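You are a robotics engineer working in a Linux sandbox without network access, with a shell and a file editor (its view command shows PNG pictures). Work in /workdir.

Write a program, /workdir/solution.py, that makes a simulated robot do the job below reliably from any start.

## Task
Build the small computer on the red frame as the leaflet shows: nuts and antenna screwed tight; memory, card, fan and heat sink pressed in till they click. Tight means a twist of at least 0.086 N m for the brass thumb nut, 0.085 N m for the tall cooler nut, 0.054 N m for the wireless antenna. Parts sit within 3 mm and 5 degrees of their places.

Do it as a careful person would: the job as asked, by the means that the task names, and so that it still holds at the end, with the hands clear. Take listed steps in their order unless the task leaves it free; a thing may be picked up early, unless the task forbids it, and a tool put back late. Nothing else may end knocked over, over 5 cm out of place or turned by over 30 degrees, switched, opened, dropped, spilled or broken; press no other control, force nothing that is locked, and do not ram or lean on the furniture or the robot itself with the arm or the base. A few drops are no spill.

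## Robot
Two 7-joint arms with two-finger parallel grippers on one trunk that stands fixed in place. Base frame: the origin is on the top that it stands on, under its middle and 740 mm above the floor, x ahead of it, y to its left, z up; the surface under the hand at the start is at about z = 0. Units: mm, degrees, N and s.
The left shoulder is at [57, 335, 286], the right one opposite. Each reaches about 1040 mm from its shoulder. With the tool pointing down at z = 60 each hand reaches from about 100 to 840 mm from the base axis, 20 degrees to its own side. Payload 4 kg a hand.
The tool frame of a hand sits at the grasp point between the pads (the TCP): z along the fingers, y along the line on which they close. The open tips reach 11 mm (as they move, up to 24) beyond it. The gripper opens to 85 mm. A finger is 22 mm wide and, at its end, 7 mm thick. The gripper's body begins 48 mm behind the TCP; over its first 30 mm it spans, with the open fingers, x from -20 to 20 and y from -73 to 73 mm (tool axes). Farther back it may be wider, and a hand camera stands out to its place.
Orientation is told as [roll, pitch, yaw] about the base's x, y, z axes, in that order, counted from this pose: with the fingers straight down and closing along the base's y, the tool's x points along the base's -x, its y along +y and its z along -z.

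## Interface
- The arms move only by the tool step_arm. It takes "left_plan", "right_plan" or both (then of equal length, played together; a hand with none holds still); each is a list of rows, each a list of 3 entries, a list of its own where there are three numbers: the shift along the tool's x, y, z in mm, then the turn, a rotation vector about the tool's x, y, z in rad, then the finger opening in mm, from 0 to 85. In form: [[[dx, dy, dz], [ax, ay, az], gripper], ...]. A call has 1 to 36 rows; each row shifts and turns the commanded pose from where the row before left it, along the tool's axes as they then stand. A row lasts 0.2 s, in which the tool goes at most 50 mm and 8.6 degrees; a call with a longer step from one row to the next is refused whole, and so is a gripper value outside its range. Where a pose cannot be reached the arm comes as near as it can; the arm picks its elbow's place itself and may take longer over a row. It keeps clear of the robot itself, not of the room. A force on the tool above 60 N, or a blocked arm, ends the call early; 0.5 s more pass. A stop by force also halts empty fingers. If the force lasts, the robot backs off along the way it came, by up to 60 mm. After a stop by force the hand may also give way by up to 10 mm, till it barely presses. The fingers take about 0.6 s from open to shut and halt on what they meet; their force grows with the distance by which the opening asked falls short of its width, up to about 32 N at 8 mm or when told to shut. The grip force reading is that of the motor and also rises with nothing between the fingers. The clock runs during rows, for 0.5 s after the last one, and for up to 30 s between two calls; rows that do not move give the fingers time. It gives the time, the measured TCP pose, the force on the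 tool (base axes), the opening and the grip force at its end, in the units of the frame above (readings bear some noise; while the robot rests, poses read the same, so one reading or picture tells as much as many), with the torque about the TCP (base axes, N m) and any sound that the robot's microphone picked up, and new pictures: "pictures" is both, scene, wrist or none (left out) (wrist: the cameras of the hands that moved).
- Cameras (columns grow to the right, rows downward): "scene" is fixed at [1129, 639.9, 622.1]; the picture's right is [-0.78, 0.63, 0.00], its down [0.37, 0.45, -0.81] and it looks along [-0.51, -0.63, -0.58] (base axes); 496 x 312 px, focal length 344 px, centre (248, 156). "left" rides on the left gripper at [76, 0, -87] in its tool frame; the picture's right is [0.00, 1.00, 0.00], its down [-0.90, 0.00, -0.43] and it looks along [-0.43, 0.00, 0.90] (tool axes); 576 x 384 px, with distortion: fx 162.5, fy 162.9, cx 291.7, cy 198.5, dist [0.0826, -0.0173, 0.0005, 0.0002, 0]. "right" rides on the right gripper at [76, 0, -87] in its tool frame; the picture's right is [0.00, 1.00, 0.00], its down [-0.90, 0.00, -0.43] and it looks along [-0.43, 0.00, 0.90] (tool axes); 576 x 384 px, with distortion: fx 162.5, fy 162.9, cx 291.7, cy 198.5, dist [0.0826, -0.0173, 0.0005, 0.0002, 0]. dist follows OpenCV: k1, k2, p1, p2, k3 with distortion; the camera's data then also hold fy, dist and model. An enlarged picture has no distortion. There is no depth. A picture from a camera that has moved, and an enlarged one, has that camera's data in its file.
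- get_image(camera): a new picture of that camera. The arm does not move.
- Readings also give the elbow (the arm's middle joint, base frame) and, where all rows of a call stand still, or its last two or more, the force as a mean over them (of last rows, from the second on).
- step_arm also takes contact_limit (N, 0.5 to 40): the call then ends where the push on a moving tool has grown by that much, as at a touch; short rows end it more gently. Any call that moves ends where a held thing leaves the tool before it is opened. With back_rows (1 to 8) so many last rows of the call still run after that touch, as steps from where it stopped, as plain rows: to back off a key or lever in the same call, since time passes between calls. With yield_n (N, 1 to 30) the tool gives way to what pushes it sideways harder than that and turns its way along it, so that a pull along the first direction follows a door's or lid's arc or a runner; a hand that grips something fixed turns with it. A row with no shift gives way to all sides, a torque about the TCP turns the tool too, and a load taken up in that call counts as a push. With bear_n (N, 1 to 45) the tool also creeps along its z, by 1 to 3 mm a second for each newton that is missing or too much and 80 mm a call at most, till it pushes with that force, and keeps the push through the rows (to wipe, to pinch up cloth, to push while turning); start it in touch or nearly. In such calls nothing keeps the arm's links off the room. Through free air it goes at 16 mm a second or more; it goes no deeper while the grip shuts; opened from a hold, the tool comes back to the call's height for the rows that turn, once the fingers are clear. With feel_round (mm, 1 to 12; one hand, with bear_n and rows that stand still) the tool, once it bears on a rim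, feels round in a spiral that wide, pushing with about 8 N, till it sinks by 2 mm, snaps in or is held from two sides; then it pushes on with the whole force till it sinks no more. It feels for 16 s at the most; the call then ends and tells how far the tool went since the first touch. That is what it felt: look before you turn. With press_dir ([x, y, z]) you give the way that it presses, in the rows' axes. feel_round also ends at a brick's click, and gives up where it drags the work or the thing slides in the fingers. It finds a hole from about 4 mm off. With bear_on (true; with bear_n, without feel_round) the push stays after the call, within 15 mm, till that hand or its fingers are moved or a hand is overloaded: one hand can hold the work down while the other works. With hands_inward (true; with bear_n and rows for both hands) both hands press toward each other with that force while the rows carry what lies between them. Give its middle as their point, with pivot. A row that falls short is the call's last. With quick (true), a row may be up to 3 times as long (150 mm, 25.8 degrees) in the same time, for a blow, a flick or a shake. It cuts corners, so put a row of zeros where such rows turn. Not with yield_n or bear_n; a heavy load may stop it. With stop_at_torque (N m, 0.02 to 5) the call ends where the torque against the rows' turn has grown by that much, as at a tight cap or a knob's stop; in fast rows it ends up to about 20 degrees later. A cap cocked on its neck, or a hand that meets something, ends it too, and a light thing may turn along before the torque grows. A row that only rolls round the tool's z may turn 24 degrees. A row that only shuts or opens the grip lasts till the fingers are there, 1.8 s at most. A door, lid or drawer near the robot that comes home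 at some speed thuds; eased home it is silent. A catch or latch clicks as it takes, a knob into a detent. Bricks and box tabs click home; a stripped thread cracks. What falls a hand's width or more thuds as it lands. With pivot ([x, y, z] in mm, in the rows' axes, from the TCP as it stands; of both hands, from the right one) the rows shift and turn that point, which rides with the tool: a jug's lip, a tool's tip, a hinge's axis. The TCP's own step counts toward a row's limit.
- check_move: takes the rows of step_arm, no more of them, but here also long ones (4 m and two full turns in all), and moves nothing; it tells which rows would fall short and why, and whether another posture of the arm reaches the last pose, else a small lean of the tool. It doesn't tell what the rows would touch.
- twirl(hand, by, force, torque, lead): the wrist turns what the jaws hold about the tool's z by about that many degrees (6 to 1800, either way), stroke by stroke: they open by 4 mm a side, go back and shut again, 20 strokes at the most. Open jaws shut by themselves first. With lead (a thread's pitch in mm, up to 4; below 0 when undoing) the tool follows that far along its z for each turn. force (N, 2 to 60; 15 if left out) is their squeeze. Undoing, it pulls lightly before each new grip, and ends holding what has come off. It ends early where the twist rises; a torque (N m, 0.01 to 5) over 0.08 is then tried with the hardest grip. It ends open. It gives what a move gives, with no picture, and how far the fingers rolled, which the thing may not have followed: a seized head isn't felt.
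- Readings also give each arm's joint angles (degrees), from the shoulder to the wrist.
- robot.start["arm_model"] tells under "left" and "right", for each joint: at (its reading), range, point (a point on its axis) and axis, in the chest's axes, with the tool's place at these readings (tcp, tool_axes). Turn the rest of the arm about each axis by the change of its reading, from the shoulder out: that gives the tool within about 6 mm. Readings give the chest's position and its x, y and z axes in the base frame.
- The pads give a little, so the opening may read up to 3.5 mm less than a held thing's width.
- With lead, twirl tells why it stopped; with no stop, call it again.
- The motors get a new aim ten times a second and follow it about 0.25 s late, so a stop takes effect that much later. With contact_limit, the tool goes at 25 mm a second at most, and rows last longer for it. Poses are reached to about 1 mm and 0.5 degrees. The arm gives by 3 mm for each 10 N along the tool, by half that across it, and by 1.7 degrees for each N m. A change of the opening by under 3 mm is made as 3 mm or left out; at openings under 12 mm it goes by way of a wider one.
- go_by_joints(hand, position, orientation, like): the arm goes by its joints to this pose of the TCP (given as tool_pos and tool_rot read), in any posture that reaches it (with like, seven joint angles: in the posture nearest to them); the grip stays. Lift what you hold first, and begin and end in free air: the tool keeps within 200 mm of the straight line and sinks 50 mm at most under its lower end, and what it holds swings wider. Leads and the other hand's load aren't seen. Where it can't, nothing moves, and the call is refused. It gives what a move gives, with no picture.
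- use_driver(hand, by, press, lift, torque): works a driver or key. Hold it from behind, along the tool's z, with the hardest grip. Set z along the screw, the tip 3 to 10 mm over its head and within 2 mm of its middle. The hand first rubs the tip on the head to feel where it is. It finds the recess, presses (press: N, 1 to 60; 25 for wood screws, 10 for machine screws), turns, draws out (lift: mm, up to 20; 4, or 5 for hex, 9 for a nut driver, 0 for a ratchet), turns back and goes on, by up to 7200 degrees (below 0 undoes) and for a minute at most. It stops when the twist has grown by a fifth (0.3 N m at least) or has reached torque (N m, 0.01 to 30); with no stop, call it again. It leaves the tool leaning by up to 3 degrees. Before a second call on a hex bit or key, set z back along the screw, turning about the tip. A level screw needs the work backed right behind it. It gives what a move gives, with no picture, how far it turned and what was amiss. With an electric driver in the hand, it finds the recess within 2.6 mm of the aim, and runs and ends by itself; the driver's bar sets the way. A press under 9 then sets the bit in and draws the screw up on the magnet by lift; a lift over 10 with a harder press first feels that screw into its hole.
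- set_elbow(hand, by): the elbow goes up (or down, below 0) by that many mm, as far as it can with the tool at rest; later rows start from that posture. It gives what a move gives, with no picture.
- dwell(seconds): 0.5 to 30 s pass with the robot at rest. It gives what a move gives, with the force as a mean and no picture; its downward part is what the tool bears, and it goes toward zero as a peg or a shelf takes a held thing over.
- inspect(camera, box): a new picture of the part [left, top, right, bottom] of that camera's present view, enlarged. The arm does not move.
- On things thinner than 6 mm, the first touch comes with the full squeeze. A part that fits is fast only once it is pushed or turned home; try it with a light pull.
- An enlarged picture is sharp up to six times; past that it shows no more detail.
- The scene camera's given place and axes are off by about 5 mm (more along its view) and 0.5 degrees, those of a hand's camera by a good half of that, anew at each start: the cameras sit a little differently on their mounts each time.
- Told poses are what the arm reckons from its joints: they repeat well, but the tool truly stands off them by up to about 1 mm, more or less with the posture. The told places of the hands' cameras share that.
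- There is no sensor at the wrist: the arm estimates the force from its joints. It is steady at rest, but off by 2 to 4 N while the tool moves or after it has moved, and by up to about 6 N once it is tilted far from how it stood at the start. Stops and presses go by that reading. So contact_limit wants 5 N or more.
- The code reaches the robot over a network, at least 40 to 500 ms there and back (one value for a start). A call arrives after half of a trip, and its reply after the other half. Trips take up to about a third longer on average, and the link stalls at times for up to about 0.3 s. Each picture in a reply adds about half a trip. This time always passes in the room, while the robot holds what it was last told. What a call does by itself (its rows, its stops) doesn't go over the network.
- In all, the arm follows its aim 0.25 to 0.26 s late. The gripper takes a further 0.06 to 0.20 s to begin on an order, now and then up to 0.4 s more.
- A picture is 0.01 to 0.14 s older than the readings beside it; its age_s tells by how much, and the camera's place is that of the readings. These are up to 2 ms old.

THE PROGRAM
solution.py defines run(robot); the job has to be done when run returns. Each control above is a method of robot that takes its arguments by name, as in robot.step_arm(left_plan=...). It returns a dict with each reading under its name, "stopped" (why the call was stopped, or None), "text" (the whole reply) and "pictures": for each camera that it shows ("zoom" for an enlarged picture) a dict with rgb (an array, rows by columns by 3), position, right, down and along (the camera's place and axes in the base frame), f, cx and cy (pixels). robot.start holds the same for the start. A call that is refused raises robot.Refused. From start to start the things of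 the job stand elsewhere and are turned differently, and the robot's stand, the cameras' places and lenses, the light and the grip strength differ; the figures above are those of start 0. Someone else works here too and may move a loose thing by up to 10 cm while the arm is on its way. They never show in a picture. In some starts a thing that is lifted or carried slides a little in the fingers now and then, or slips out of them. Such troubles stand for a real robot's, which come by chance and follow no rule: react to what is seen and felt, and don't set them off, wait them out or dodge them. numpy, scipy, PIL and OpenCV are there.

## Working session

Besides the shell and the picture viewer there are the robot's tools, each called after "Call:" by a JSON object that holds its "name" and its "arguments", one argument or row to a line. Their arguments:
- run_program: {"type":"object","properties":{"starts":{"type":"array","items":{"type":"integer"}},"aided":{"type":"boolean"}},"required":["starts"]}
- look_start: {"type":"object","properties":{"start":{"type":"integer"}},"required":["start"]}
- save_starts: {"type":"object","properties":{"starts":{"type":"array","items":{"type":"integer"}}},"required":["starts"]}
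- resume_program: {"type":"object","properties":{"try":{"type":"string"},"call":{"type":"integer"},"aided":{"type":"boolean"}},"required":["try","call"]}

Start 0 reads:
time: 0.0
left_tool_pos: [469.9, 273.1, 329.5]
left_tool_rot: [0.0, -0.1, 0.0]
left_force: [0.0, 0.0, 0.0]
left_ft_torque: [0.0, 0.0, 0.0]
left_grip_width: 85.3
left_finger_force: 0.1
left_joint angles: [-32.0, 24.0, -59.9, 84.3, 20.8, 83.5, 152.0]
left_elbow: [196.9, 425.8, 672.2]
right_tool_pos: [444.2, -118.5, 336.0]
right_tool_rot: [0.1, 0.1, -0.2]
right_force: [0.0, 0.0, 0.0]
right_ft_torque: [0.0, 0.0, 0.0]
right_grip_width: 85.3
right_finger_force: 0.0
right_joint angles: [8.4, 20.3, -29.7, 79.1, 9.9, 83.3, 142.1]
right_elbow: [202.1, -315.0, 682.0]
chest position: [0.2, 0.2, 285.6]
chest axes: [[1.0, 0.0, 0.0], [0.0, 1.0, 0.0], [0.0, 0.0, 1.0]]
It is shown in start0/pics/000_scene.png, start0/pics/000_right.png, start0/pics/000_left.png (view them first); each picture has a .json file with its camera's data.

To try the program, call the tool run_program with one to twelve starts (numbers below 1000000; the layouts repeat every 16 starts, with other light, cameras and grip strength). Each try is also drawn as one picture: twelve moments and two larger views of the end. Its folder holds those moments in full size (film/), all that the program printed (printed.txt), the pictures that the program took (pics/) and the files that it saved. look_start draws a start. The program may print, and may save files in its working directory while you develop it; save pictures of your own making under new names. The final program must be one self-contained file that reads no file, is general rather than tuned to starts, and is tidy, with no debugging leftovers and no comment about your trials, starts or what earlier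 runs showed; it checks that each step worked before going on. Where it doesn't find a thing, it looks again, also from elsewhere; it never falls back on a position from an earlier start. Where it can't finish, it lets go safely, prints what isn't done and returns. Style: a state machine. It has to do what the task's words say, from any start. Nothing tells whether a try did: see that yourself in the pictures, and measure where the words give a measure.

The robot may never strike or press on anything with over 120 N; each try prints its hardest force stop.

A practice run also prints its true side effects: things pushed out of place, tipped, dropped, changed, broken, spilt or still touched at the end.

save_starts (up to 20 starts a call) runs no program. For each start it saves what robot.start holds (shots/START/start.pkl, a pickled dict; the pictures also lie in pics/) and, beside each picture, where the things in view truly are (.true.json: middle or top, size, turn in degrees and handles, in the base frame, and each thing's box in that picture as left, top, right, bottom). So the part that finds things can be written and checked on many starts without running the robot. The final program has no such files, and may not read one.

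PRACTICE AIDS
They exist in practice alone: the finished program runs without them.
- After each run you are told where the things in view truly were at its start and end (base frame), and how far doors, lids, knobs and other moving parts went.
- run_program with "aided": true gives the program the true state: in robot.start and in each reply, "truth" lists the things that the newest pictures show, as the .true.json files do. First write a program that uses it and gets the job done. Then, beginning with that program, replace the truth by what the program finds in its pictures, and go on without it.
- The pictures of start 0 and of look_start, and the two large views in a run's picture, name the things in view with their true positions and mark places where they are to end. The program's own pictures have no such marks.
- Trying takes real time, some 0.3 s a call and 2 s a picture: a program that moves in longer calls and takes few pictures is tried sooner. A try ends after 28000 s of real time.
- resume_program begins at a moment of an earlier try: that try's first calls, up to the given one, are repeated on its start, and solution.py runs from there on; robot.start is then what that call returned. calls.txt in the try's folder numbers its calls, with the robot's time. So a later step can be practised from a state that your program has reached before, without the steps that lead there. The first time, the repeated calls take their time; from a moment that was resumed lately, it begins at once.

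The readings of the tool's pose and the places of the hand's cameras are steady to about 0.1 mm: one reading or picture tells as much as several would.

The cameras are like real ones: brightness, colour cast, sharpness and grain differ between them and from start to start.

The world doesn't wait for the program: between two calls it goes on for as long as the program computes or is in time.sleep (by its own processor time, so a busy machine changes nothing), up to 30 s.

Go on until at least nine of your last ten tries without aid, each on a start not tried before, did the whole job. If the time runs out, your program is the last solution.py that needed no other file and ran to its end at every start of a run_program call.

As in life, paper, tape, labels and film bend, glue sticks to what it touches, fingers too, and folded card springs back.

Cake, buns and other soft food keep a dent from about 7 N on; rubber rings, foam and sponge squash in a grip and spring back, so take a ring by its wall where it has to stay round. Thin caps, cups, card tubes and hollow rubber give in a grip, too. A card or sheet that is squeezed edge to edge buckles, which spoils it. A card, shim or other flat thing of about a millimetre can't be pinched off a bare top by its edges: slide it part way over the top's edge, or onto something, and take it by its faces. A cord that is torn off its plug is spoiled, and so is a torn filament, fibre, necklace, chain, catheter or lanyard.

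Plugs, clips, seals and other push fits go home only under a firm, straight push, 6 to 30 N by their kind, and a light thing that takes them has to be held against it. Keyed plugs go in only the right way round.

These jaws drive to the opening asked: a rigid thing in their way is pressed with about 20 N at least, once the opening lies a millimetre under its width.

```bash
cd /workdir; ls -laR . | head -50; cat start0/pics/*.json; nproc; free -g; python3 -c "import cv2, numpy, scipy; print(cv2.__version__, numpy.__version__, scipy.__version__)"; pip list 2>/dev/null
```

```text
.:
total 16
drwxr-xr-x  4 agent agent 4096 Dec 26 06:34 .
drwxr-xr-x 22 root  root  4096 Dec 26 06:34 ..
drwxr-xr-x  2 agent agent 4096 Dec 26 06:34 pics
drwxr-xr-x  3 agent agent 4096 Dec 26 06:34 start0

./pics:
total 8
drwxr-xr-x 2 agent agent 4096 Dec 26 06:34 .
drwxr-xr-x 4 agent agent 4096 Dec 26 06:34 ..

./start0:
total 12
drwxr-xr-x 3 agent agent 4096 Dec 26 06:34 .
drwxr-xr-x 4 agent agent 4096 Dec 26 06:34 ..
drwxr-xr-x 2 agent agent 4096 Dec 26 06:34 pics

./start0/pics:
total 992
drwxr-xr-x 2 agent agent   4096 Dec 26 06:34 .
drwxr-xr-x 3 agent agent   4096 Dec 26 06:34 ..
-rw-r--r-- 1 agent agent    271 Jan  1  1970 000_left.json
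-rw-r--r-- 1 agent agent 355985 Jan  1  1970 000_left.png
-rw-r--r-- 1 agent agent    271 Jan  1  1970 000_right.json
-rw-r--r-- 1 agent agent 318392 Jan  1  1970 000_right.png
-rw-r--r-- 1 agent agent    196 Jan  1  1970 000_scene.json
-rw-r--r-- 1 agent agent 315969 Jan  1  1970 000_scene.png
{"position": [393.4, 273.1, 416.8], "right": [0.0012, 1.0, 0.0002], "down": [0.9027, -0.0011, 0.4303], "along": [0.4303, -0.0003, -0.9027], "f": 162.5, "cx": 291.7, "cy": 198.5, "fy": 162.9, "dist": [0.0826, -0.0173, 0.0005, 0.0002, 0], "model": "radial", "age_s": 0.034}{"position": [367.8, -117.8, 422.0], "right": [0.003, 1.0, 0.0012], "down": [0.9041, -0.0032, 0.4274], "along": [0.4274, -0.0002, -0.9041], "f": 162.5, "cx": 291.7, "cy": 198.5, "fy": 162.9, "dist": [0.0826, -0.0173, 0.0005, 0.0002, 0], "model": "radial", "age_s": 0.046}{"position": [1129.0, 639.9, 622.1], "right": [-0.7777, 0.6286, 0.0], "down": [0.3664, 0.4533, -0.8126], "along": [-0.5108, -0.6319, -0.5829], "f": 343.8, "cx": 248.0, "cy": 156.0, "age_s": 0.089}2
               total        used        free      shared  buff/cache   available
Mem:               3           0           3           0           0           3
Swap:              0           0           0
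4.12.0 2.3.5 1.16.1
```

View /workdir/start0/pics/000_scene.png

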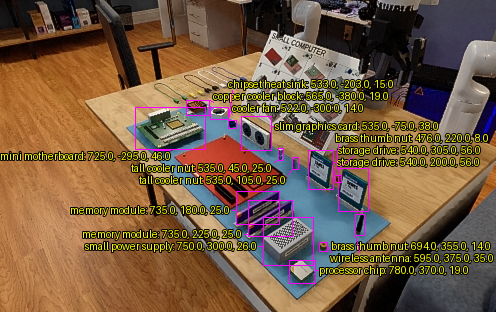

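View /workdir/start0/pics/000_right.png

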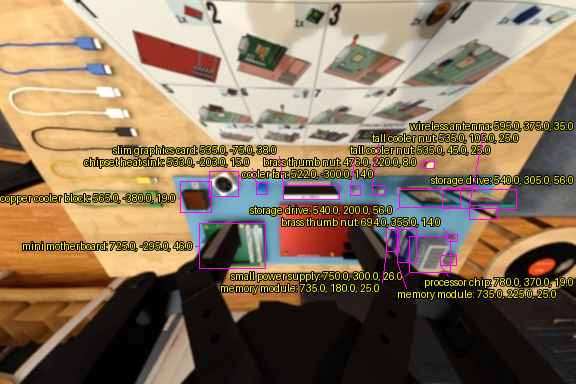

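View /workdir/start0/pics/000_left.png

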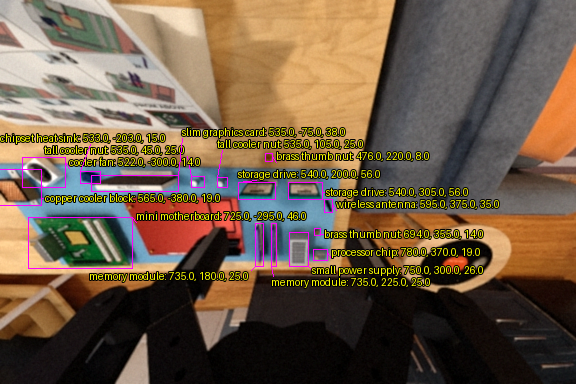

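Call:
{"name": "save_starts", "arguments": {
  "starts": [0,1,2,3,4,5,6,7,8,9,10,11,12,13,14,15]
}}

```text
shots/0: start.pkl, pics/000_scene.true.json, pics/000_right.true.json, pics/000_left.true.json
shots/1: start.pkl, pics/000_scene.true.json, pics/000_right.true.json, pics/000_left.true.json
shots/2: start.pkl, pics/000_scene.true.json, pics/000_right.true.json, pics/000_left.true.json
shots/3: start.pkl, pics/000_scene.true.json, pics/000_right.true.json, pics/000_left.true.json
shots/4: start.pkl, pics/000_scene.true.json, pics/000_right.true.json, pics/000_left.true.json
shots/5: start.pkl, pics/000_scene.true.json, pics/000_right.true.json, pics/000_left.true.json
shots/6: start.pkl, pics/000_scene.true.json, pics/000_right.true.json, pics/000_left.true.json
shots/7: start.pkl, pics/000_scene.true.json, pics/000_right.true.json, pics/000_left.true.json
shots/8: start.pkl, pics/000_scene.true.json, pics/000_right.true.json, pics/000_left.true.json
shots/9: start.pkl, pics/000_scene.true.json, pics/000_right.true.json, pics/000_left.true.json
shots/10: start.pkl, pics/000_scene.true.json, pics/000_right.true.json, pics/000_left.true.json
shots/11: start.pkl, pics/000_scene.true.json, pics/000_right.true.json, pics/000_left.true.json
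shots/12: start.pkl, pics/000_scene.true.json, pics/000_right.true.json, pics/000_left.true.json
shots/13: start.pkl, pics/000_scene.true.json, pics/000_right.true.json, pics/000_left.true.json
shots/14: start.pkl, pics/000_scene.true.json, pics/000_right.true.json, pics/000_left.true.json
shots/15: start.pkl, pics/000_scene.true.json, pics/000_right.true.json, pics/000_left.true.json
```

```bash
cd /workdir; ls -la shots/0 shots/0/pics; cat shots/0/pics/000_scene.true.json; python3 -c "
import pickle
s=pickle.load(open('shots/0/start.pkl','rb'))
for k,v in s.items():
    if k!='pictures': print(k, v)
for k,v in s['pictures'].items(): print(k, {a:(b.shape if a=='rgb' else b) for a,b in v.items()})
"
```

```text
shots/0:
total 1768
drwxr-xr-x  3 agent agent    4096 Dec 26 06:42 .
drwxr-xr-x 18 agent agent    4096 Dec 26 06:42 ..
drwxr-xr-x  2 agent agent    4096 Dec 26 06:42 pics
-rw-r--r--  1 agent agent 1796179 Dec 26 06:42 start.pkl

shots/0/pics:
total 968
drwxr-xr-x 2 agent agent   4096 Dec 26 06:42 .
drwxr-xr-x 3 agent agent   4096 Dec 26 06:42 ..
-rw-r--r-- 1 agent agent    271 Jan  1  1970 000_left.json
-rw-r--r-- 1 agent agent 351692 Jan  1  1970 000_left.png
-rw-r--r-- 1 agent agent   2736 Jan  1  1970 000_left.true.json
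-rw-r--r-- 1 agent agent    271 Jan  1  1970 000_right.json
-rw-r--r-- 1 agent agent 302359 Jan  1  1970 000_right.png
-rw-r--r-- 1 agent agent   2743 Jan  1  1970 000_right.true.json
-rw-r--r-- 1 agent agent    196 Jan  1  1970 000_scene.json
-rw-r--r-- 1 agent agent 300032 Jan  1  1970 000_scene.png
-rw-r--r-- 1 agent agent   2743 Jan  1  1970 000_scene.true.json
{"time_s": 0.0, "things": [{"name": "small power supply", "centre": [750.0, 300.0, 26.0], "size": [54.0, 100.0, 40.0], "yaw": 90.0, "tilt": 0, "foot_top_z": [6.0, 46.0], "box": [263, 217, 313, 265]}, {"name": "mini motherboard", "centre": [725.0, -295.0, 46.0], "size": [170.0, 170.0, 39.0], "yaw": 90.0, "tilt": 0, "foot_top_z": [26.0, 65.0], "box": [135, 107, 205, 149]}, {"name": "processor chip", "centre": [780.0, 370.0, 19.0], "size": [40.0, 40.0, 6.0], "yaw": 90.0, "tilt": 0, "foot_top_z": [16.0, 22.0], "box": [289, 260, 315, 283]}, {"name": "copper cooler block", "centre": [565.0, -380.0, 19.0], "size": [54.0, 94.0, 26.0], "yaw": 90.0, "tilt": 0, "foot_top_z": [6.0, 32.0], "box": [186, 100, 209, 115]}, {"name": "storage drive", "centre": [540.0, 200.0, 56.0], "size": [70.0, 7.0, 100.0], "yaw": 90.0, "tilt": 0, "foot_top_z": [6.0, 106.0], "box": [308, 150, 333, 189]}, {"name": "storage drive", "centre": [540.0, 305.0, 56.0], "size": [70.0, 7.0, 100.0], "yaw": 90.0, "tilt": 0, "foot_top_z": [6.0, 106.0], "box": [338, 168, 368, 211]}, {"name": "brass thumb nut", "centre": [476.0, 220.0, 8.0], "size": [15.0, 15.0, 16.0], "yaw": 112.0, "tilt": 0, "foot_top_z": [0.0, 16.0], "box": [335, 175, 341, 182]}, {"name": "brass thumb nut", "centre": [694.0, 355.0, 14.0], "size": [15.0, 15.0, 16.0], "yaw": 140.0, "tilt": 0, "foot_top_z": [6.0, 22.0], "box": [319, 242, 327, 251]}, {"name": "tall cooler nut", "centre": [535.0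, 45.0, 25.0], "size": [14.0, 14.0, 37.0], "yaw": 90.0, "tilt": 0, "foot_top_z": [6.0, 43.0], "box": [278, 148, 283, 160]}, {"name": "tall cooler nut", "centre": [535.0, 105.0, 25.0], "size": [14.0, 14.0, 37.0], "yaw": 90.0, "tilt": 0, "foot_top_z": [6.0, 43.0], "box": [292, 157, 298, 169]}, {"name": "memory module", "centre": [735.0, 180.0, 25.0], "size": [7.0, 133.0, 38.0], "yaw": 90.0, "tilt": 0, "foot_top_z": [6.0, 44.0], "box": [236, 191, 279, 224]}, {"name": "memory module", "centre": [735.0, 225.0, 25.0], "size": [7.0, 133.0, 38.0], "yaw": 90.0, "tilt": 0, "foot_top_z": [6.0, 44.0], "box": [248, 200, 292, 236]}, {"name": "cooler fan", "centre": [522.0, -300.0, 14.0], "size": [50.0, 50.0, 15.0], "yaw": 119.0, "tilt": 0, "foot_top_z": [6.0, 21.0], "box": [210, 107, 228, 119]}, {"name": "chipset heat sink", "centre": [533.0, -203.0, 15.0], "size": [22.0, 22.0, 17.0], "yaw": 71.0, "tilt": 0, "foot_top_z": [6.0, 23.0], "box": [228, 120, 236, 128]}, {"name": "slim graphics card", "centre": [535.0, -75.0, 38.0], "size": [136.0, 16.0, 64.0], "yaw": 90.0, "tilt": 0, "foot_top_z": [6.0, 70.0], "box": [241, 116, 271, 150]}, {"name": "wireless antenna", "centre": [595.0, 375.0, 35.0], "size": [12.0, 12.0, 58.0], "yaw": 90.0, "tilt": 0, "foot_top_z": [6.0, 64.0], "box": [355, 214, 364, 235]}]}stopped None
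text time: 0.0
left_tool_pos: [469.9, 273.1, 329.5]
left_tool_rot: [0.0, -0.1, 0.0]
left_force: [0.0, 0.0, 0.0]
left_ft_torque: [0.0, 0.0, 0.0]
left_grip_width: 85.3
left_finger_force: 0.1
left_joint angles: [-32.0, 24.0, -59.9, 84.3, 20.8, 83.5, 152.0]
left_elbow: [196.9, 425.8, 672.2]
right_tool_pos: [444.2, -118.5, 336.0]
right_tool_rot: [0.1, 0.1, -0.2]
right_force: [0.0, 0.0, 0.0]
right_ft_torque: [0.0, 0.0, 0.0]
right_grip_width: 85.3
right_finger_force: 0.0
right_joint angles: [8.4, 20.3, -29.7, 79.1, 9.9, 83.3, 142.1]
right_elbow: [202.1, -315.0, 682.0]
chest position: [0.2, 0.2, 285.6]
chest axes: [[1.0, 0.0, 0.0], [0.0, 1.0, 0.0], [0.0, 0.0, 1.0]]
time 0.0
left_tool_pos [469.9, 273.1, 329.5]
left_tool_rot [0.0, -0.1, 0.0]
left_force [0.0, 0.0, 0.0]
left_ft_torque [0.0, 0.0, 0.0]
left_grip_width 85.3
left_finger_force 0.1
left_joint angles [-32.0, 24.0, -59.9, 84.3, 20.8, 83.5, 152.0]
left_elbow [196.9, 425.8, 672.2]
right_tool_pos [444.2, -118.5, 336.0]
right_tool_rot [0.1, 0.1, -0.2]
right_force [0.0, 0.0, 0.0]
right_ft_torque [0.0, 0.0, 0.0]
right_grip_width 85.3
right_finger_force 0.0
right_joint angles [8.4, 20.3, -29.7, 79.1, 9.9, 83.3, 142.1]
right_elbow [202.1, -315.0, 682.0]
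chest position [0.2, 0.2, 285.6]
chest axes [[1.0, 0.0, 0.0], [0.0, 1.0, 0.0], [0.0, 0.0, 1.0]]
arm_model {'left': {'at': [-32.05, 24.05, -59.9, 84.32, 20.81, 83.46, 152.04], 'range': [[-175.0, 175.0], [-126.0, 126.0], [-175.0, 175.0], [2.0, 145.0], [-175.0, 175.0], [-117.0, 117.0], [-175.0, 175.0]], 'point': [[60.0, 330.0, -128.3], [57.1, 334.6, 0.0], [126.4, 385.5, 192.2], [196.5, 425.6, 386.5], [376.8, 323.0, 365.2], [469.7, 273.4, 353.2], [469.7, 273.2, 185.8]], 'axis': [[0.0, 0.0, -1.0], [-0.5306, 0.8476, 0.0], [0.3454, 0.2163, 0.9132], [0.4035, 0.8443, -0.3526], [0.8773, -0.4664, -0.113], [0.4695, 0.8829, 0.0005], [0.0009, 0.0, -1.0]], 'slides': [False, False, False, False, False, False, False], 'tcp': [469.9, 273.2, 43.7], 'tool_axes': [[-1.0, 0.0007, -0.0009], [0.0007, 1.0, 0.0], [0.0009, 0.0, -1.0]]}, 'right': {'at': [8.4, 20.27, -29.73, 79.13, 9.85, 83.26, 142.09], 'range': [[-175.0, 175.0], [-126.0, 126.0], [-175.0, 175.0], [2.0, 145.0], [-175.0, 175.0], [-117.0, 117.0], [-175.0, 175.0]], 'point': [[60.0, -330.0, -128.3], [60.8, -335.3, 0.0], [133.8, -331.0, 197.4], [202.2, -315.3, 395.8], [362.0, -183.5, 372.2], [445.1, -118.9, 359.7], [444.6, -118.6, 192.2]], 'axis': [[0.0, 0.0, 1.0], [-0.1461, 0.9893, 0.0], [-0.3427, -0.0506, -0.9381], [-0.587, 0.7911, 0.1718], [-0.7849, -0.6082, 0.1185], [-0.6123, 0.7906, 0.0019], [0.002, -0.0009, 1.0]], 'slides': [False, False, False, False, False, False, False], 'tcp': [444.3, -118.5, 50.2], 'tool_axes': [[-1.0, 0.0026, 0.002], [0.0026, 1.0, 0.0009], [-0.002, 0.0009, -1.0]]}}
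scene {'position': array([1129. ,  639.9,  622.1]), 'right': array([-0.7777,  0.6286,  0.    ]), 'down': array([ 0.3664,  0.4533, -0.8126]), 'along': array([-0.5108, -0.6319, -0.5829]), 'f': 343.8, 'cx': 248.0, 'cy': 156.0, 'age_s': 0.089, 'rgb': (312, 496, 3)}
right {'position': array([ 367.8, -117.8,  422. ]), 'right': array([0.003 , 1.    , 0.0012]), 'down': array([ 0.9041, -0.0032,  0.4274]), 'along': array([ 4.274e-01, -2.000e-04, -9.041e-01]), 'f': 162.5, 'cx': 291.7, 'cy': 198.5, 'fy': 162.9, 'dist': array([ 0.0826, -0.0173,  0.0005,  0.0002,  0.    ]), 'model': 'radial', 'age_s': 0.046, 'rgb': (384, 576, 3)}
left {'position': array([393.4, 273.1, 416.8]), 'right': array([1.2e-03, 1.0e+00, 2.0e-04]), 'down': array([ 0.9027, -0.0011,  0.4303]), 'along': array([ 4.303e-01, -3.000e-04, -9.027e-01]), 'f': 162.5, 'cx': 291.7, 'cy': 198.5, 'fy': 162.9, 'dist': array([ 0.0826, -0.0173,  0.0005,  0.0002,  0.    ]), 'model': 'radial', 'age_s': 0.034, 'rgb': (384, 576, 3)}
```

```bash
cd /workdir; mkdir -p v; python3 -c "
from PIL import Image
ims=[Image.open(f'shots/{i}/pics/000_scene.png') for i in range(16)]
W=Image.new('RGB',(496*4,312*4))
for i,im in enumerate(ims): W.paste(im,(496*(i%4),312*(i//4)))
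W.save('v/scenes.png')
Image.open('shots/0/pics/000_scene.png').resize((496*3,312*3),Image.LANCZOS).save('v/s0.png')
"
python3 -c "
import json
for i in range(16):
    t=json.load(open(f'shots/{i}/pics/000_scene.true.json'))['things']
    print(i, '; '.join(f\"{x['name'].split()[-1]} {x['centre'][0]:.0f},{x['centre'][1]:.0f},{x['centre'][2]:.0f}/{x['yaw']:.0f}\" for x in t))
"
```

```text
0 supply 750,300,26/90; motherboard 725,-295,46/90; chip 780,370,19/90; block 565,-380,19/90; drive 540,200,56/90; drive 540,305,56/90; nut 476,220,8/112; nut 694,355,14/140; nut 535,45,25/90; nut 535,105,25/90; module 735,180,25/90; module 735,225,25/90; fan 522,-300,14/119; sink 533,-203,15/71; card 535,-75,38/90; antenna 595,375,35/90
1 supply 629,435,26/-105; motherboard 675,-245,46/90; chip 730,420,19/90; block 515,-330,19/90; drive 490,250,56/90; drive 490,355,56/90; nut 468,423,14/142; nut 404,321,8/119; nut 485,95,25/90; nut 485,155,25/90; module 685,230,25/90; module 685,275,25/90; fan 549,-207,14/-70; sink 426,5,9/-90; card 485,-25,38/90; antenna 545,425,35/90
2 supply 700,250,26/90; motherboard 675,-345,46/90; chip 730,320,19/90; block 515,-430,19/90; drive 490,150,56/90; drive 490,255,56/90; nut 442,258,7/-94; nut 516,289,14/91; nut 485,-5,25/90; nut 485,55,25/90; module 685,130,25/90; module 685,175,25/90; fan 449,-343,12/-89; sink 509,-118,15/172; card 469,-210,14/3; antenna 545,325,35/90
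3 supply 677,392,26/19; motherboard 725,-295,46/90; chip 780,370,19/90; block 565,-380,19/90; drive 540,200,56/90; drive 540,305,56/90; nut 816,266,14/-167; nut 545,403,14/-20; nut 535,45,25/90; nut 535,105,25/90; module 735,180,25/90; module 735,225,25/90; fan 602,-300,14/-88; sink 500,-315,13/-5; card 479,-219,8/-89; antenna 595,375,35/90
4 supply 650,300,26/90; motherboard 625,-295,46/90; chip 680,370,19/90; block 465,-380,19/90; drive 440,200,56/90; drive 440,305,56/90; nut 574,320,14/83; nut 715,129,14/87; nut 435,45,25/90; nut 435,105,25/90; module 635,180,25/90; module 635,225,25/90; fan 419,-279,14/58; sink 578,-188,15/142; card 357,-145,8/-83; antenna 495,375,35/90
5 supply 750,300,26/90; motherboard 725,-295,46/90; chip 780,370,19/90; block 565,-380,19/90; drive 540,200,56/90; drive 540,305,56/90; nut 677,303,14/-85; nut 839,300,7/91; nut 535,45,25/90; nut 535,105,25/90; module 735,180,25/90; module 735,225,25/90; fan 501,-232,13/156; sink 576,-297,15/-61; card 497,-118,36/63; antenna 595,375,35/90
6 supply 700,250,26/90; motherboard 675,-345,46/90; chip 730,320,19/90; block 515,-430,19/90; drive 490,150,56/90; drive 490,255,56/90; nut 442,239,7/80; nut 566,371,7/177; nut 485,-5,25/90; nut 485,55,25/90; module 685,130,25/90; module 685,175,25/90; fan 400,-378,8/-78; sink 419,-160,9/-177; card 462,-260,14/83; antenna 545,325,35/90
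7 supply 650,300,26/90; motherboard 625,-295,46/90; chip 680,370,19/90; block 465,-380,19/90; drive 440,200,56/90; drive 440,305,56/90; nut 371,384,8/-85; nut 587,358,14/-48; nut 435,45,25/90; nut 435,105,25/90; module 635,180,25/90; module 635,225,25/90; fan 365,-261,8/-100; sink 503,-281,15/66; card 435,-75,38/90; antenna 495,375,35/90
8 supply 676,329,26/157; motherboard 725,-295,46/90; chip 780,370,19/90; block 565,-380,19/90; drive 540,200,56/90; drive 540,305,56/90; nut 629,425,7/179; nut 513,316,14/-72; nut 535,45,25/90; nut 535,105,25/90; module 735,180,25/90; module 735,225,25/90; fan 541,-261,14/-13; sink 470,-242,9/-45; card 535,-75,38/90; antenna 595,375,35/90
9 supply 700,250,26/90; motherboard 675,-345,46/90; chip 730,320,19/90; block 515,-430,19/90; drive 490,150,56/90; drive 490,255,56/90; nut 671,326,14/-175; nut 600,373,8/27; nut 485,-5,25/90; nut 485,55,25/90; module 685,130,25/90; module 685,175,25/90; fan 407,-321,8/117; sink 498,-225,15/155; card 485,-125,38/90; antenna 545,325,35/90
10 supply 684,229,26/-79; motherboard 625,-345,46/90; chip 680,320,19/90; block 465,-430,19/90; drive 440,150,56/90; drive 440,255,56/90; nut 372,134,8/-124; nut 724,63,14/130; nut 435,-5,25/90; nut 435,55,25/90; module 635,130,25/90; module 635,175,25/90; fan 435,-275,14/-77; sink 366,-339,9/17; card 435,-125,38/90; antenna 495,325,35/90
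11 supply 750,300,26/90; motherboard 725,-295,46/90; chip 780,370,19/90; block 565,-380,19/90; drive 540,200,56/90; drive 540,305,56/90; nut 482,416,8/113; nut 547,388,14/140; nut 535,45,25/90; nut 535,105,25/90; module 735,180,25/90; module 735,225,25/90; fan 497,-278,12/-33; sink 615,-321,15/-13; card 468,-140,16/-103; antenna 595,375,35/90
12 supply 600,350,26/90; motherboard 575,-245,46/90; chip 630,420,19/90; block 415,-330,19/90; drive 390,250,56/90; drive 390,355,56/90; nut 448,479,8/-174; nut 375,426,14/112; nut 385,95,25/90; nut 385,155,25/90; module 585,230,25/90; module 585,275,25/90; fan 448,-258,14/-108; sink 303,-271,9/-83; card 342,-114,13/-81; antenna 445,425,35/90
13 supply 750,300,26/90; motherboard 725,-295,46/90; chip 780,370,19/90; block 565,-380,19/90; drive 540,200,56/90; drive 540,305,56/90; nut 487,316,7/-95; nut 626,424,7/177; nut 535,45,25/90; nut 535,105,25/90; module 735,180,25/90; module 735,225,25/90; fan 597,-282,14/-103; sink 513,-174,15/167; card 535,-75,38/90; antenna 595,375,35/90
14 supply 694,394,26/164; motherboard 725,-295,46/90; chip 780,370,19/90; block 565,-380,19/90; drive 540,200,56/90; drive 540,305,56/90; nut 687,303,14/-140; nut 480,396,8/-116; nut 535,45,25/90; nut 535,105,25/90; module 735,180,25/90; module 735,225,25/90; fan 513,-301,14/179; sink 602,-190,15/-110; card 530,-237,14/159; antenna 595,375,35/90
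15 supply 650,300,26/90; motherboard 625,-295,46/90; chip 680,370,19/90; block 465,-380,19/90; drive 440,200,56/90; drive 440,305,56/90; nut 420,421,7/180; nut 597,427,8/122; nut 435,45,25/90; nut 435,105,25/90; module 635,180,25/90; module 635,225,25/90; fan 399,-246,13/-117; sink 516,-217,15/102; card 382,-106,12/-91; antenna 495,375,35/90
```

View /workdir/v/scenes.png

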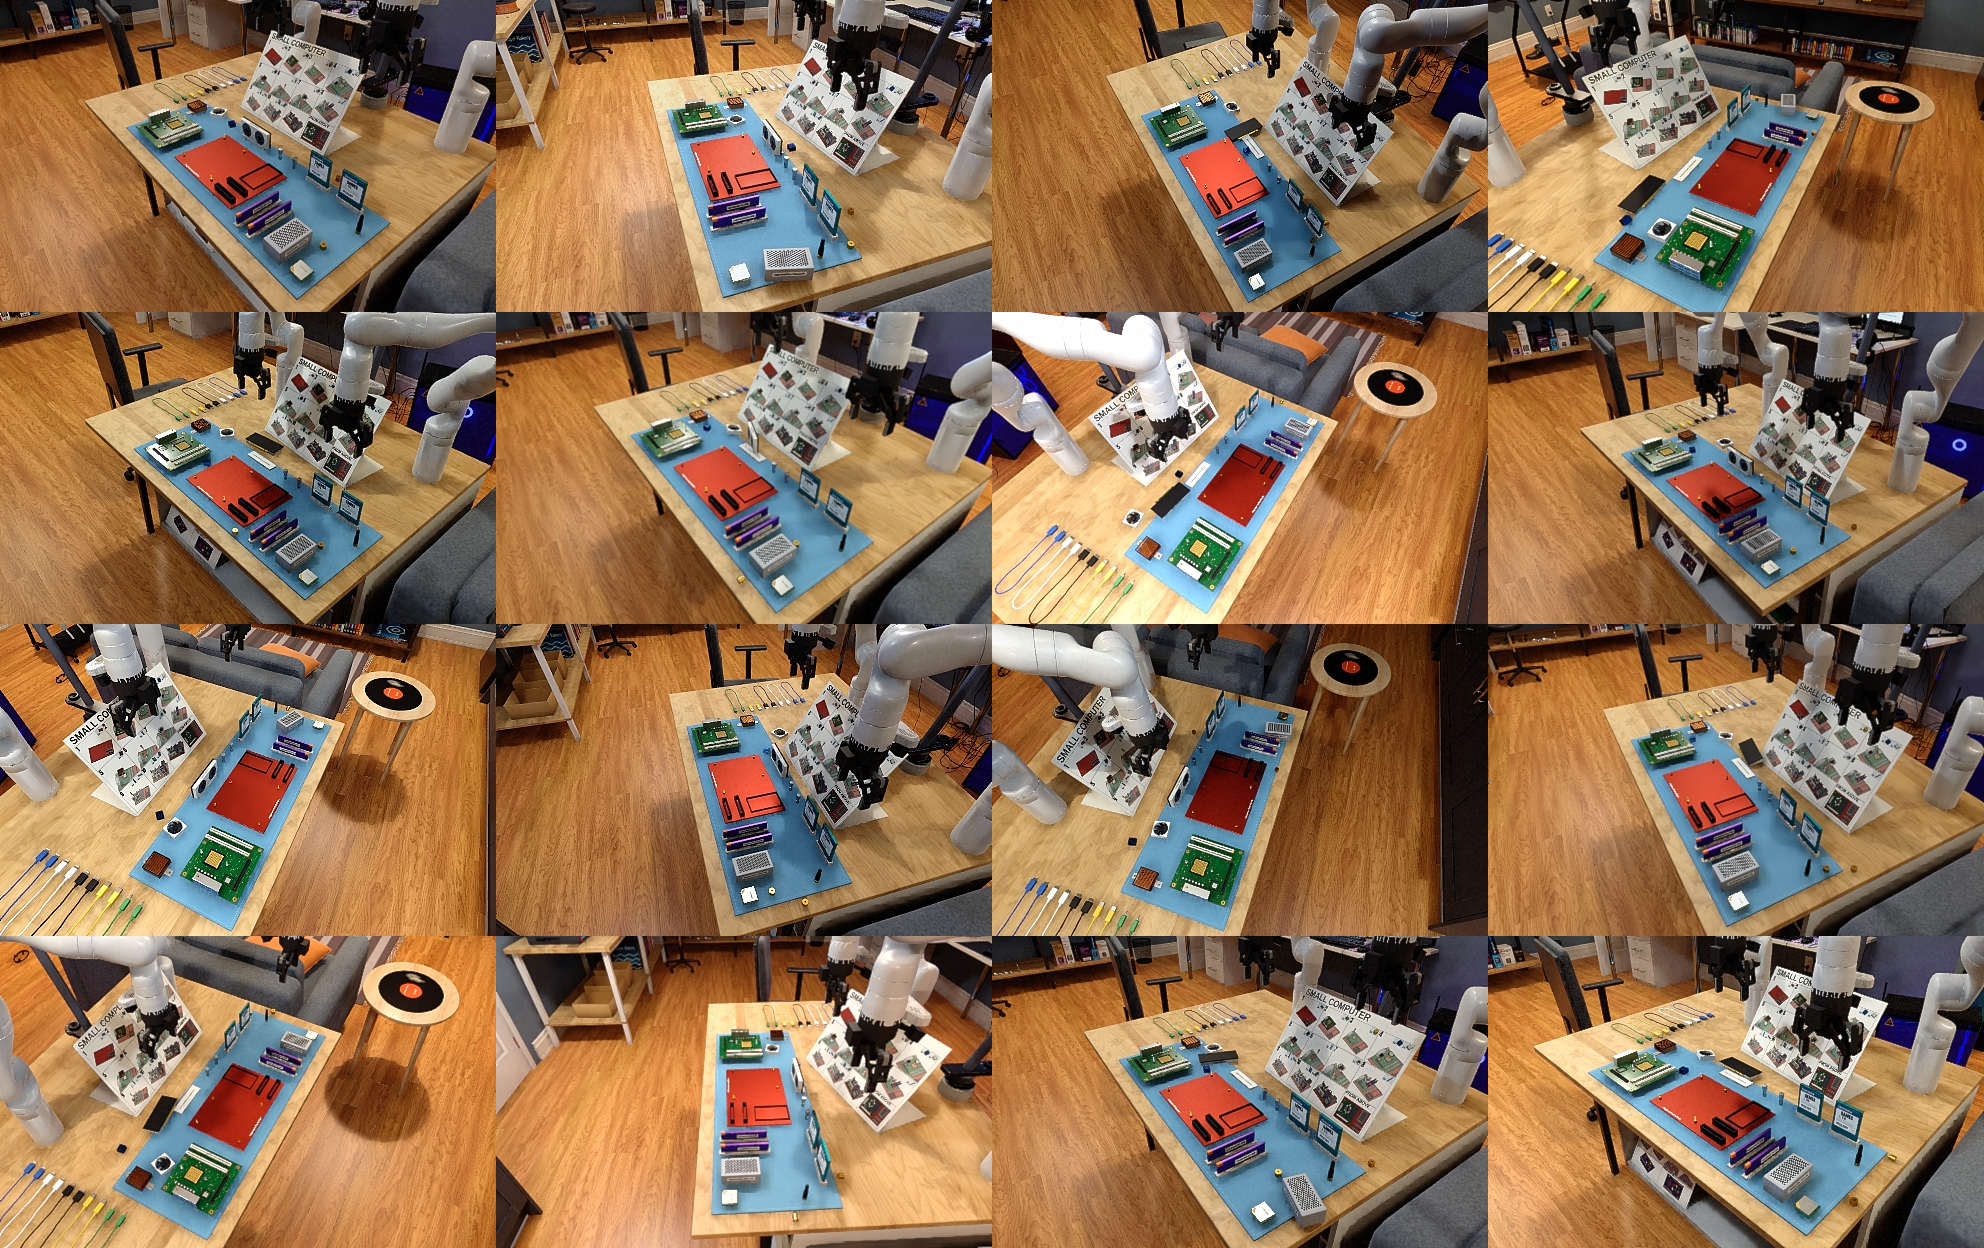

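View /workdir/v/s0.png

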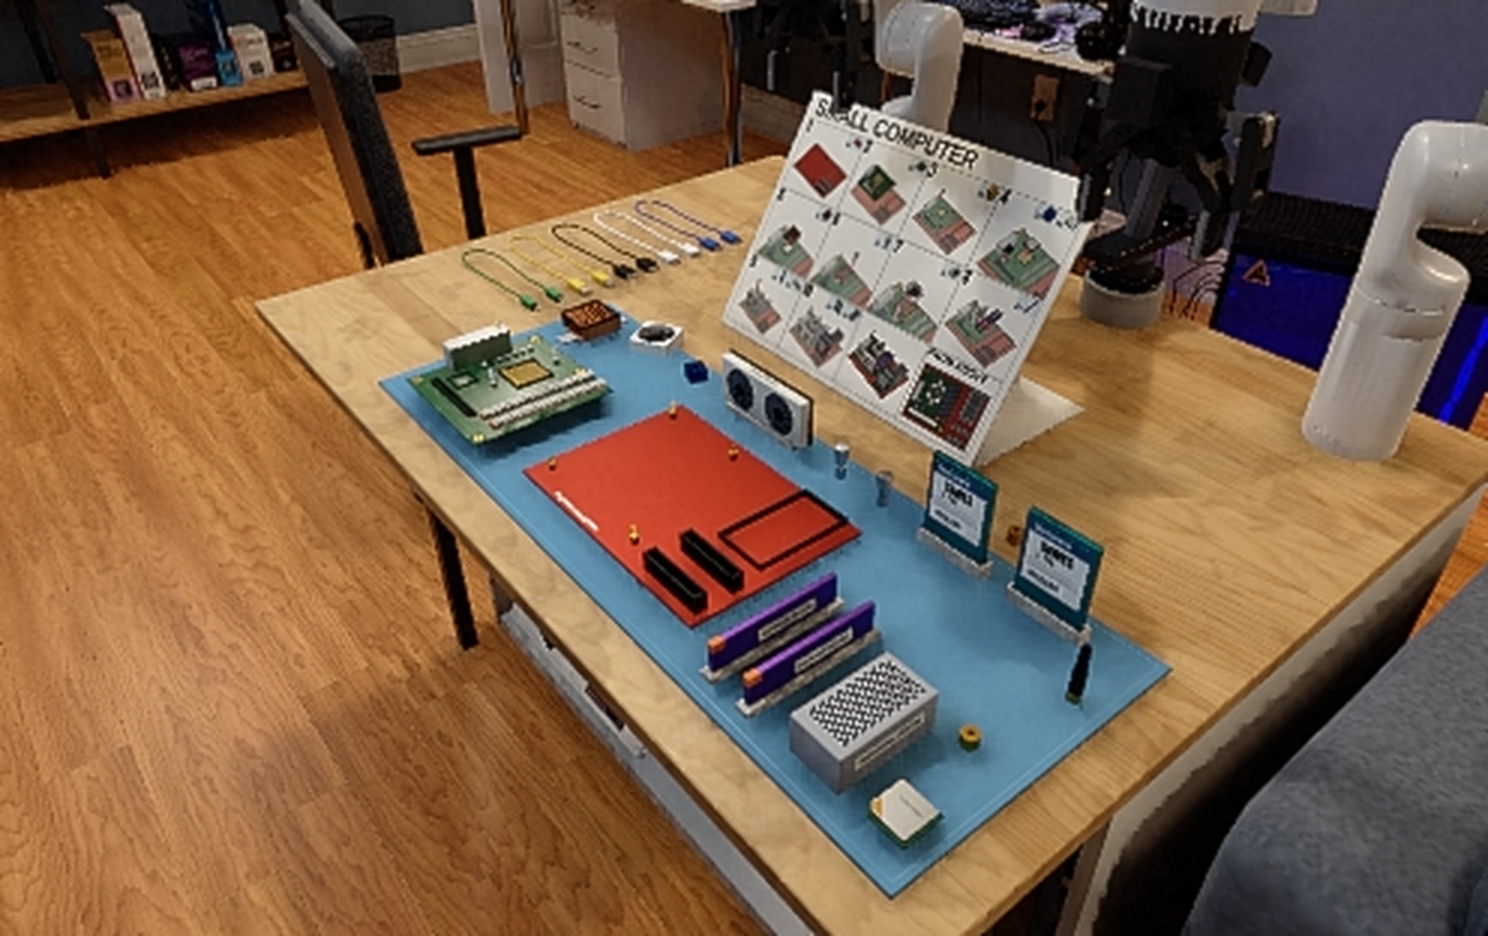

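```bash
cd /workdir; python3 -c "
import json
for i in range(16):
    T={}
    for c in ['scene','left','right']:
        for x in json.load(open(f'shots/{i}/pics/000_{c}.true.json'))['things']:
            T[(x['name'],tuple(x['centre']))]=x
    t=list(T.values())
    mb=[x for x in t if 'mother' in x['name']][0]['centre']
    ox,oy=mb[0]-725,mb[1]+295
    print(i,(ox,oy),len(t), '; '.join(f\"{x['name'].split()[-1]} {x['centre'][0]-ox:.0f},{x['centre'][1]-oy:.0f},{x['centre'][2]:.0f} y{x['yaw']:.0f} t{x['tilt']} {[k for k in x if k not in ('name','centre','size','yaw','tilt','foot_top_z','box')] or ''}\" for x in t if x['name'] in ('small power supply','brass thumb nut','cooler fan','chipset heat sink','slim graphics card')))
"
cat > solution.py <<'EOF'
import numpy as np
from PIL import Image
def run(robot):
    p=robot.start['pictures']['scene']
    r=robot.inspect(camera='scene',box=[236,25,370,160])
    print(r['pictures']['zoom']['rgb'].shape, {k:v for k,v in r['pictures']['zoom'].items() if k!='rgb'})
    print(r['text'])
    for box in ([60,0,250,130],[230,0,420,130],[400,0,576,130],[130,70,290,170],[270,70,440,170]):
        r=robot.inspect(camera='right',box=box)
        print(r['pictures']['zoom']['rgb'].shape, {k:v for k,v in r['pictures']['zoom'].items() if k!='rgb'})
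    print(dir(robot))
EOF
```

```text
0 (0.0, 0.0) 16 supply 750,300,26 y90 t0 ; nut 476,220,8 y112 t0 ; nut 694,355,14 y140 t0 ; fan 522,-300,14 y119 t0 ; sink 533,-203,15 y71 t0 ; card 535,-75,38 y90 t0 
1 (-50.0, 50.0) 16 supply 679,385,26 y-105 t0 ; nut 518,373,14 y142 t0 ; nut 454,271,8 y119 t0 ; fan 599,-257,14 y-70 t0 ; sink 476,-45,9 y-90 t0 ; card 535,-75,38 y90 t0 
2 (-50.0, -50.0) 16 supply 750,300,26 y90 t0 ; nut 492,308,7 y-94 t90 ; nut 566,339,14 y91 t0 ; fan 499,-293,12 y-89 t12 ; sink 559,-68,15 y172 t0 ; card 519,-160,14 y3 t90 
3 (0.0, 0.0) 16 supply 677,392,26 y19 t0 ; nut 816,266,14 y-167 t0 ; nut 545,403,14 y-20 t0 ; fan 602,-300,14 y-88 t0 ; sink 500,-315,13 y-5 t33 ; card 479,-219,8 y-89 t90 
4 (-100.0, 0.0) 16 supply 750,300,26 y90 t0 ; nut 674,320,14 y83 t0 ; nut 815,129,14 y87 t0 ; fan 519,-279,14 y58 t0 ; sink 678,-188,15 y142 t0 ; card 457,-145,8 y-83 t90 
5 (0.0, 0.0) 16 supply 750,300,26 y90 t0 ; nut 677,303,14 y-85 t0 ; nut 839,300,7 y91 t90 ; fan 501,-232,13 y156 t10 ; sink 576,-297,15 y-61 t0 ; card 497,-118,36 y63 t6 
6 (-50.0, -50.0) 16 supply 750,300,26 y90 t0 ; nut 492,289,7 y80 t90 ; nut 616,421,7 y177 t90 ; fan 450,-328,8 y-78 t0 ; sink 469,-110,9 y-177 t0 ; card 512,-210,14 y83 t90 
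7 (-100.0, 0.0) 16 supply 750,300,26 y90 t0 ; nut 471,384,8 y-85 t0 ; nut 687,358,14 y-48 t0 ; fan 465,-261,8 y-100 t0 ; sink 603,-281,15 y66 t0 ; card 535,-75,38 y90 t0 
8 (0.0, 0.0) 16 supply 676,329,26 y157 t0 ; nut 629,425,7 y179 t90 ; nut 513,316,14 y-72 t0 ; fan 541,-261,14 y-13 t0 ; sink 470,-242,9 y-45 t0 ; card 535,-75,38 y90 t0 
9 (-50.0, -50.0) 16 supply 750,300,26 y90 t0 ; nut 721,376,14 y-175 t0 ; nut 650,423,8 y27 t0 ; fan 457,-271,8 y117 t0 ; sink 548,-175,15 y155 t0 ; card 535,-75,38 y90 t0 
10 (-100.0, -50.0) 16 supply 784,279,26 y-79 t0 ; nut 472,184,8 y-124 t0 ; nut 824,113,14 y130 t0 ; fan 535,-225,14 y-77 t0 ; sink 466,-289,9 y17 t0 ; card 535,-75,38 y90 t0 
11 (0.0, 0.0) 16 supply 750,300,26 y90 t0 ; nut 482,416,8 y113 t0 ; nut 547,388,14 y140 t0 ; fan 497,-278,12 y-33 t9 ; sink 615,-321,15 y-13 t0 ; card 468,-140,16 y-103 t70 
12 (-150.0, 50.0) 16 supply 750,300,26 y90 t0 ; nut 598,429,8 y-174 t0 ; nut 525,376,14 y112 t0 ; fan 598,-308,14 y-108 t0 ; sink 453,-321,9 y-83 t0 ; card 492,-164,13 y-81 t97 
13 (0.0, 0.0) 16 supply 750,300,26 y90 t0 ; nut 487,316,7 y-95 t90 ; nut 626,424,7 y177 t90 ; fan 597,-282,14 y-103 t0 ; sink 513,-174,15 y167 t0 ; card 535,-75,38 y90 t0 
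14 (0.0, 0.0) 16 supply 694,394,26 y164 t0 ; nut 687,303,14 y-140 t0 ; nut 480,396,8 y-116 t0 ; fan 513,-301,14 y179 t0 ; sink 602,-190,15 y-110 t0 ; card 530,-237,14 y159 t90 
15 (-100.0, 0.0) 16 supply 750,300,26 y90 t0 ; nut 520,421,7 y180 t90 ; nut 697,427,8 y122 t0 ; fan 499,-246,13 y-117 t9 ; sink 616,-217,15 y102 t0 ; card 482,-106,12 y-91 t97 
```

Call:
{"name": "run_program", "arguments": {
  "starts": [0],
  "aided": true
}}

```text
start 0: the program ran to its end; ended at 2 s after 6 calls; force stops 0; side effects: none; picture: runs/002_start0/film.png
truly, at the start (base frame, mm): small power supply middle [750.0, 300.0, 26.0], turned 90.0 degrees; mini motherboard middle [725.0, -295.0, 46.0], turned 90.0 degrees; processor chip middle [780.0, 370.0, 19.0], turned 90.0 degrees; copper cooler block middle [565.0, -380.0, 19.0], turned 90.0 degrees; storage drive middle [540.0, 200.0, 56.0], turned 90.0 degrees; storage drive middle [540.0, 305.0, 56.0], turned 90.0 degrees; brass thumb nut middle [476.0, 220.0, 8.0], turned 112.0 degrees; brass thumb nut middle [694.0, 355.0, 14.0], turned 140.0 degrees; tall cooler nut middle [535.0, 45.0, 25.0], turned 90.0 degrees; tall cooler nut middle [535.0, 105.0, 25.0], turned 90.0 degrees; memory module middle [735.0, 180.0, 25.0], turned 90.0 degrees; memory module middle [735.0, 225.0, 25.0], turned 90.0 degrees; cooler fan middle [522.0, -300.0, 14.0], turned 119.0 degrees; chipset heat sink middle [533.0, -203.0, 15.0], turned 71.0 degrees; slim graphics card middle [535.0, -75.0, 38.0], turned 90.0 degrees; wireless antenna middle [595.0, 375.0, 35.0], turned 90.0 degrees
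truly, at the end (base frame, mm): small power supply middle [750.0, 300.0, 26.0], turned 90.0 degrees; mini motherboard middle [725.0, -295.0, 46.0], turned 90.0 degrees; processor chip middle [780.0, 370.0, 19.0], turned 90.0 degrees; copper cooler block middle [565.0, -380.0, 19.0], turned 90.0 degrees; storage drive middle [540.0, 200.0, 56.0], turned 90.0 degrees; storage drive middle [540.0, 305.0, 56.0], turned 90.0 degrees; brass thumb nut middle [476.0, 220.0, 8.0], turned 112.0 degrees; brass thumb nut middle [694.0, 355.0, 14.0], turned 140.0 degrees; tall cooler nut middle [535.0, 45.0, 25.0], turned 90.0 degrees; tall cooler nut middle [535.0, 105.0, 25.0], turned 90.0 degrees; memory module middle [735.0, 180.0, 25.0], turned 90.0 degrees; memory module middle [735.0, 225.0, 25.0], turned 90.0 degrees; cooler fan middle [522.0, -300.0, 14.0], turned 119.0 degrees; chipset heat sink middle [533.0, -203.0, 15.0], turned 71.0 degrees; slim graphics card middle [535.0, -75.0, 38.0], turned 90.0 degrees; wireless antenna middle [595.0, 375.0, 35.0], turned 90.0 degrees
(312, 496, 3) {'position': array([1129. ,  639.9,  622.1]), 'right': array([-0.7777,  0.6286,  0.    ]), 'down': array([ 0.3664,  0.4533, -0.8126]), 'along': array([-0.5108, -0.6319, -0.5829]), 'f': 794.5, 'cx': 120.9, 'cy': 302.8, 'age_s': 0.095}
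2.31 times; it has an f, cx and cy of its own
(384, 576, 3) {'position': array([ 367.8, -117.8,  422. ]), 'right': array([0.003, 1.   , 0.001]), 'down': array([ 0.9041, -0.0032,  0.4274]), 'along': array([ 4.274e-01, -3.000e-04, -9.041e-01]), 'f': 515.4, 'cx': 686.1, 'cy': 582.7, 'age_s': 0.027}
(384, 576, 3) {'position': array([ 367.8, -117.8,  422. ]), 'right': array([0.003 , 1.    , 0.0011]), 'down': array([ 0.9041, -0.0032,  0.4274]), 'along': array([ 4.274e-01, -3.000e-04, -9.041e-01]), 'f': 513.1, 'cx': 190.2, 'cy': 584.9, 'age_s': 0.036}
(384, 576, 3) {'position': array([ 367.8, -117.8,  422. ]), 'right': array([0.003 , 1.    , 0.0011]), 'down': array([ 0.9041, -0.0032,  0.4274]), 'along': array([ 4.274e-01, -3.000e-04, -9.041e-01]), 'f': 487.8, 'cx': -270.9, 'cy': 571.6, 'age_s': 0.045}
(384, 576, 3) {'position': array([ 367.8, -117.8,  422. ]), 'right': array([0.003 , 1.    , 0.0011]), 'down': array([ 0.9041, -0.0032,  0.4274]), 'along': array([ 4.274e-01, -3.000e-04, -9.041e-01]), 'f': 620.4, 'cx': 582.2, 'cy': 478.5, 'age_s': 0.053}
(384, 576, 3) {'position': array([ 367.8, -117.8,  422. ]), 'right': array([0.003 , 1.    , 0.0012]), 'down': array([ 0.904 , -0.0032,  0.4274]), 'along': array([ 4.274e-01, -3.000e-04, -9.041e-01]), 'f': 576.6, 'cx': 76.7, 'cy': 458.2, 'age_s': 0.029}
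['Refused', '__class__', '__delattr__', '__dict__', '__dir__', '__doc__', '__eq__', '__firstlineno__', '__format__', '__ge__', '__getattr__', '__getattribute__', '__getstate__', '__gt__', '__hash__', '__init__', '__init_subclass__', '__le__', '__lt__', '__module__', '__ne__', '__new__', '__reduce__', '__reduce_ex__', '__repr__', '__setattr__', '__sizeof__', '__static_attributes__', '__str__', '__subclasshook__', '__weakref__', '_answer', '_n', 'start']
```

```bash
cd /workdir; ls -R runs | head -60; cat runs/002_start0/calls.txt; python3 -c "
from PIL import Image
import glob
fs=sorted(glob.glob('runs/002_start0/pics/*zoom*.png'));print(fs)
W=Image.new('RGB',(576*3,384*2))
for i,f in enumerate(fs): W.paste(Image.open(f),(576*(i%3),384*(i//3)))
W.save('v/a.png')
"
```

```text
runs:
002_start0

runs/002_start0:
calls.txt
film
film.png
pics
printed.txt
solution.py

runs/002_start0/film:
00_0s.png
01_0s.png
02_0s.png
03_0s.png
04_0s.png
05_0s.png
06_2s.png
07_2s.png
08_2s.png
09_2s.png
10_2s.png
11_2s.png

runs/002_start0/pics:
000_left.json
000_left.png
000_right.json
000_right.png
000_scene.json
000_scene.png
001_zoom.json
001_zoom.png
002_zoom.json
002_zoom.png
003_zoom.json
003_zoom.png
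004_zoom.json
004_zoom.png
005_zoom.json
005_zoom.png
006_zoom.json
006_zoom.png
1 0.1 s inspect
2 0.5 s inspect
3 0.8 s inspect
4 1.1 s inspect
5 1.4 s inspect
6 1.7 s inspect
['runs/002_start0/pics/001_zoom.png', 'runs/002_start0/pics/002_zoom.png', 'runs/002_start0/pics/003_zoom.png', 'runs/002_start0/pics/004_zoom.png', 'runs/002_start0/pics/005_zoom.png', 'runs/002_start0/pics/006_zoom.png']
```

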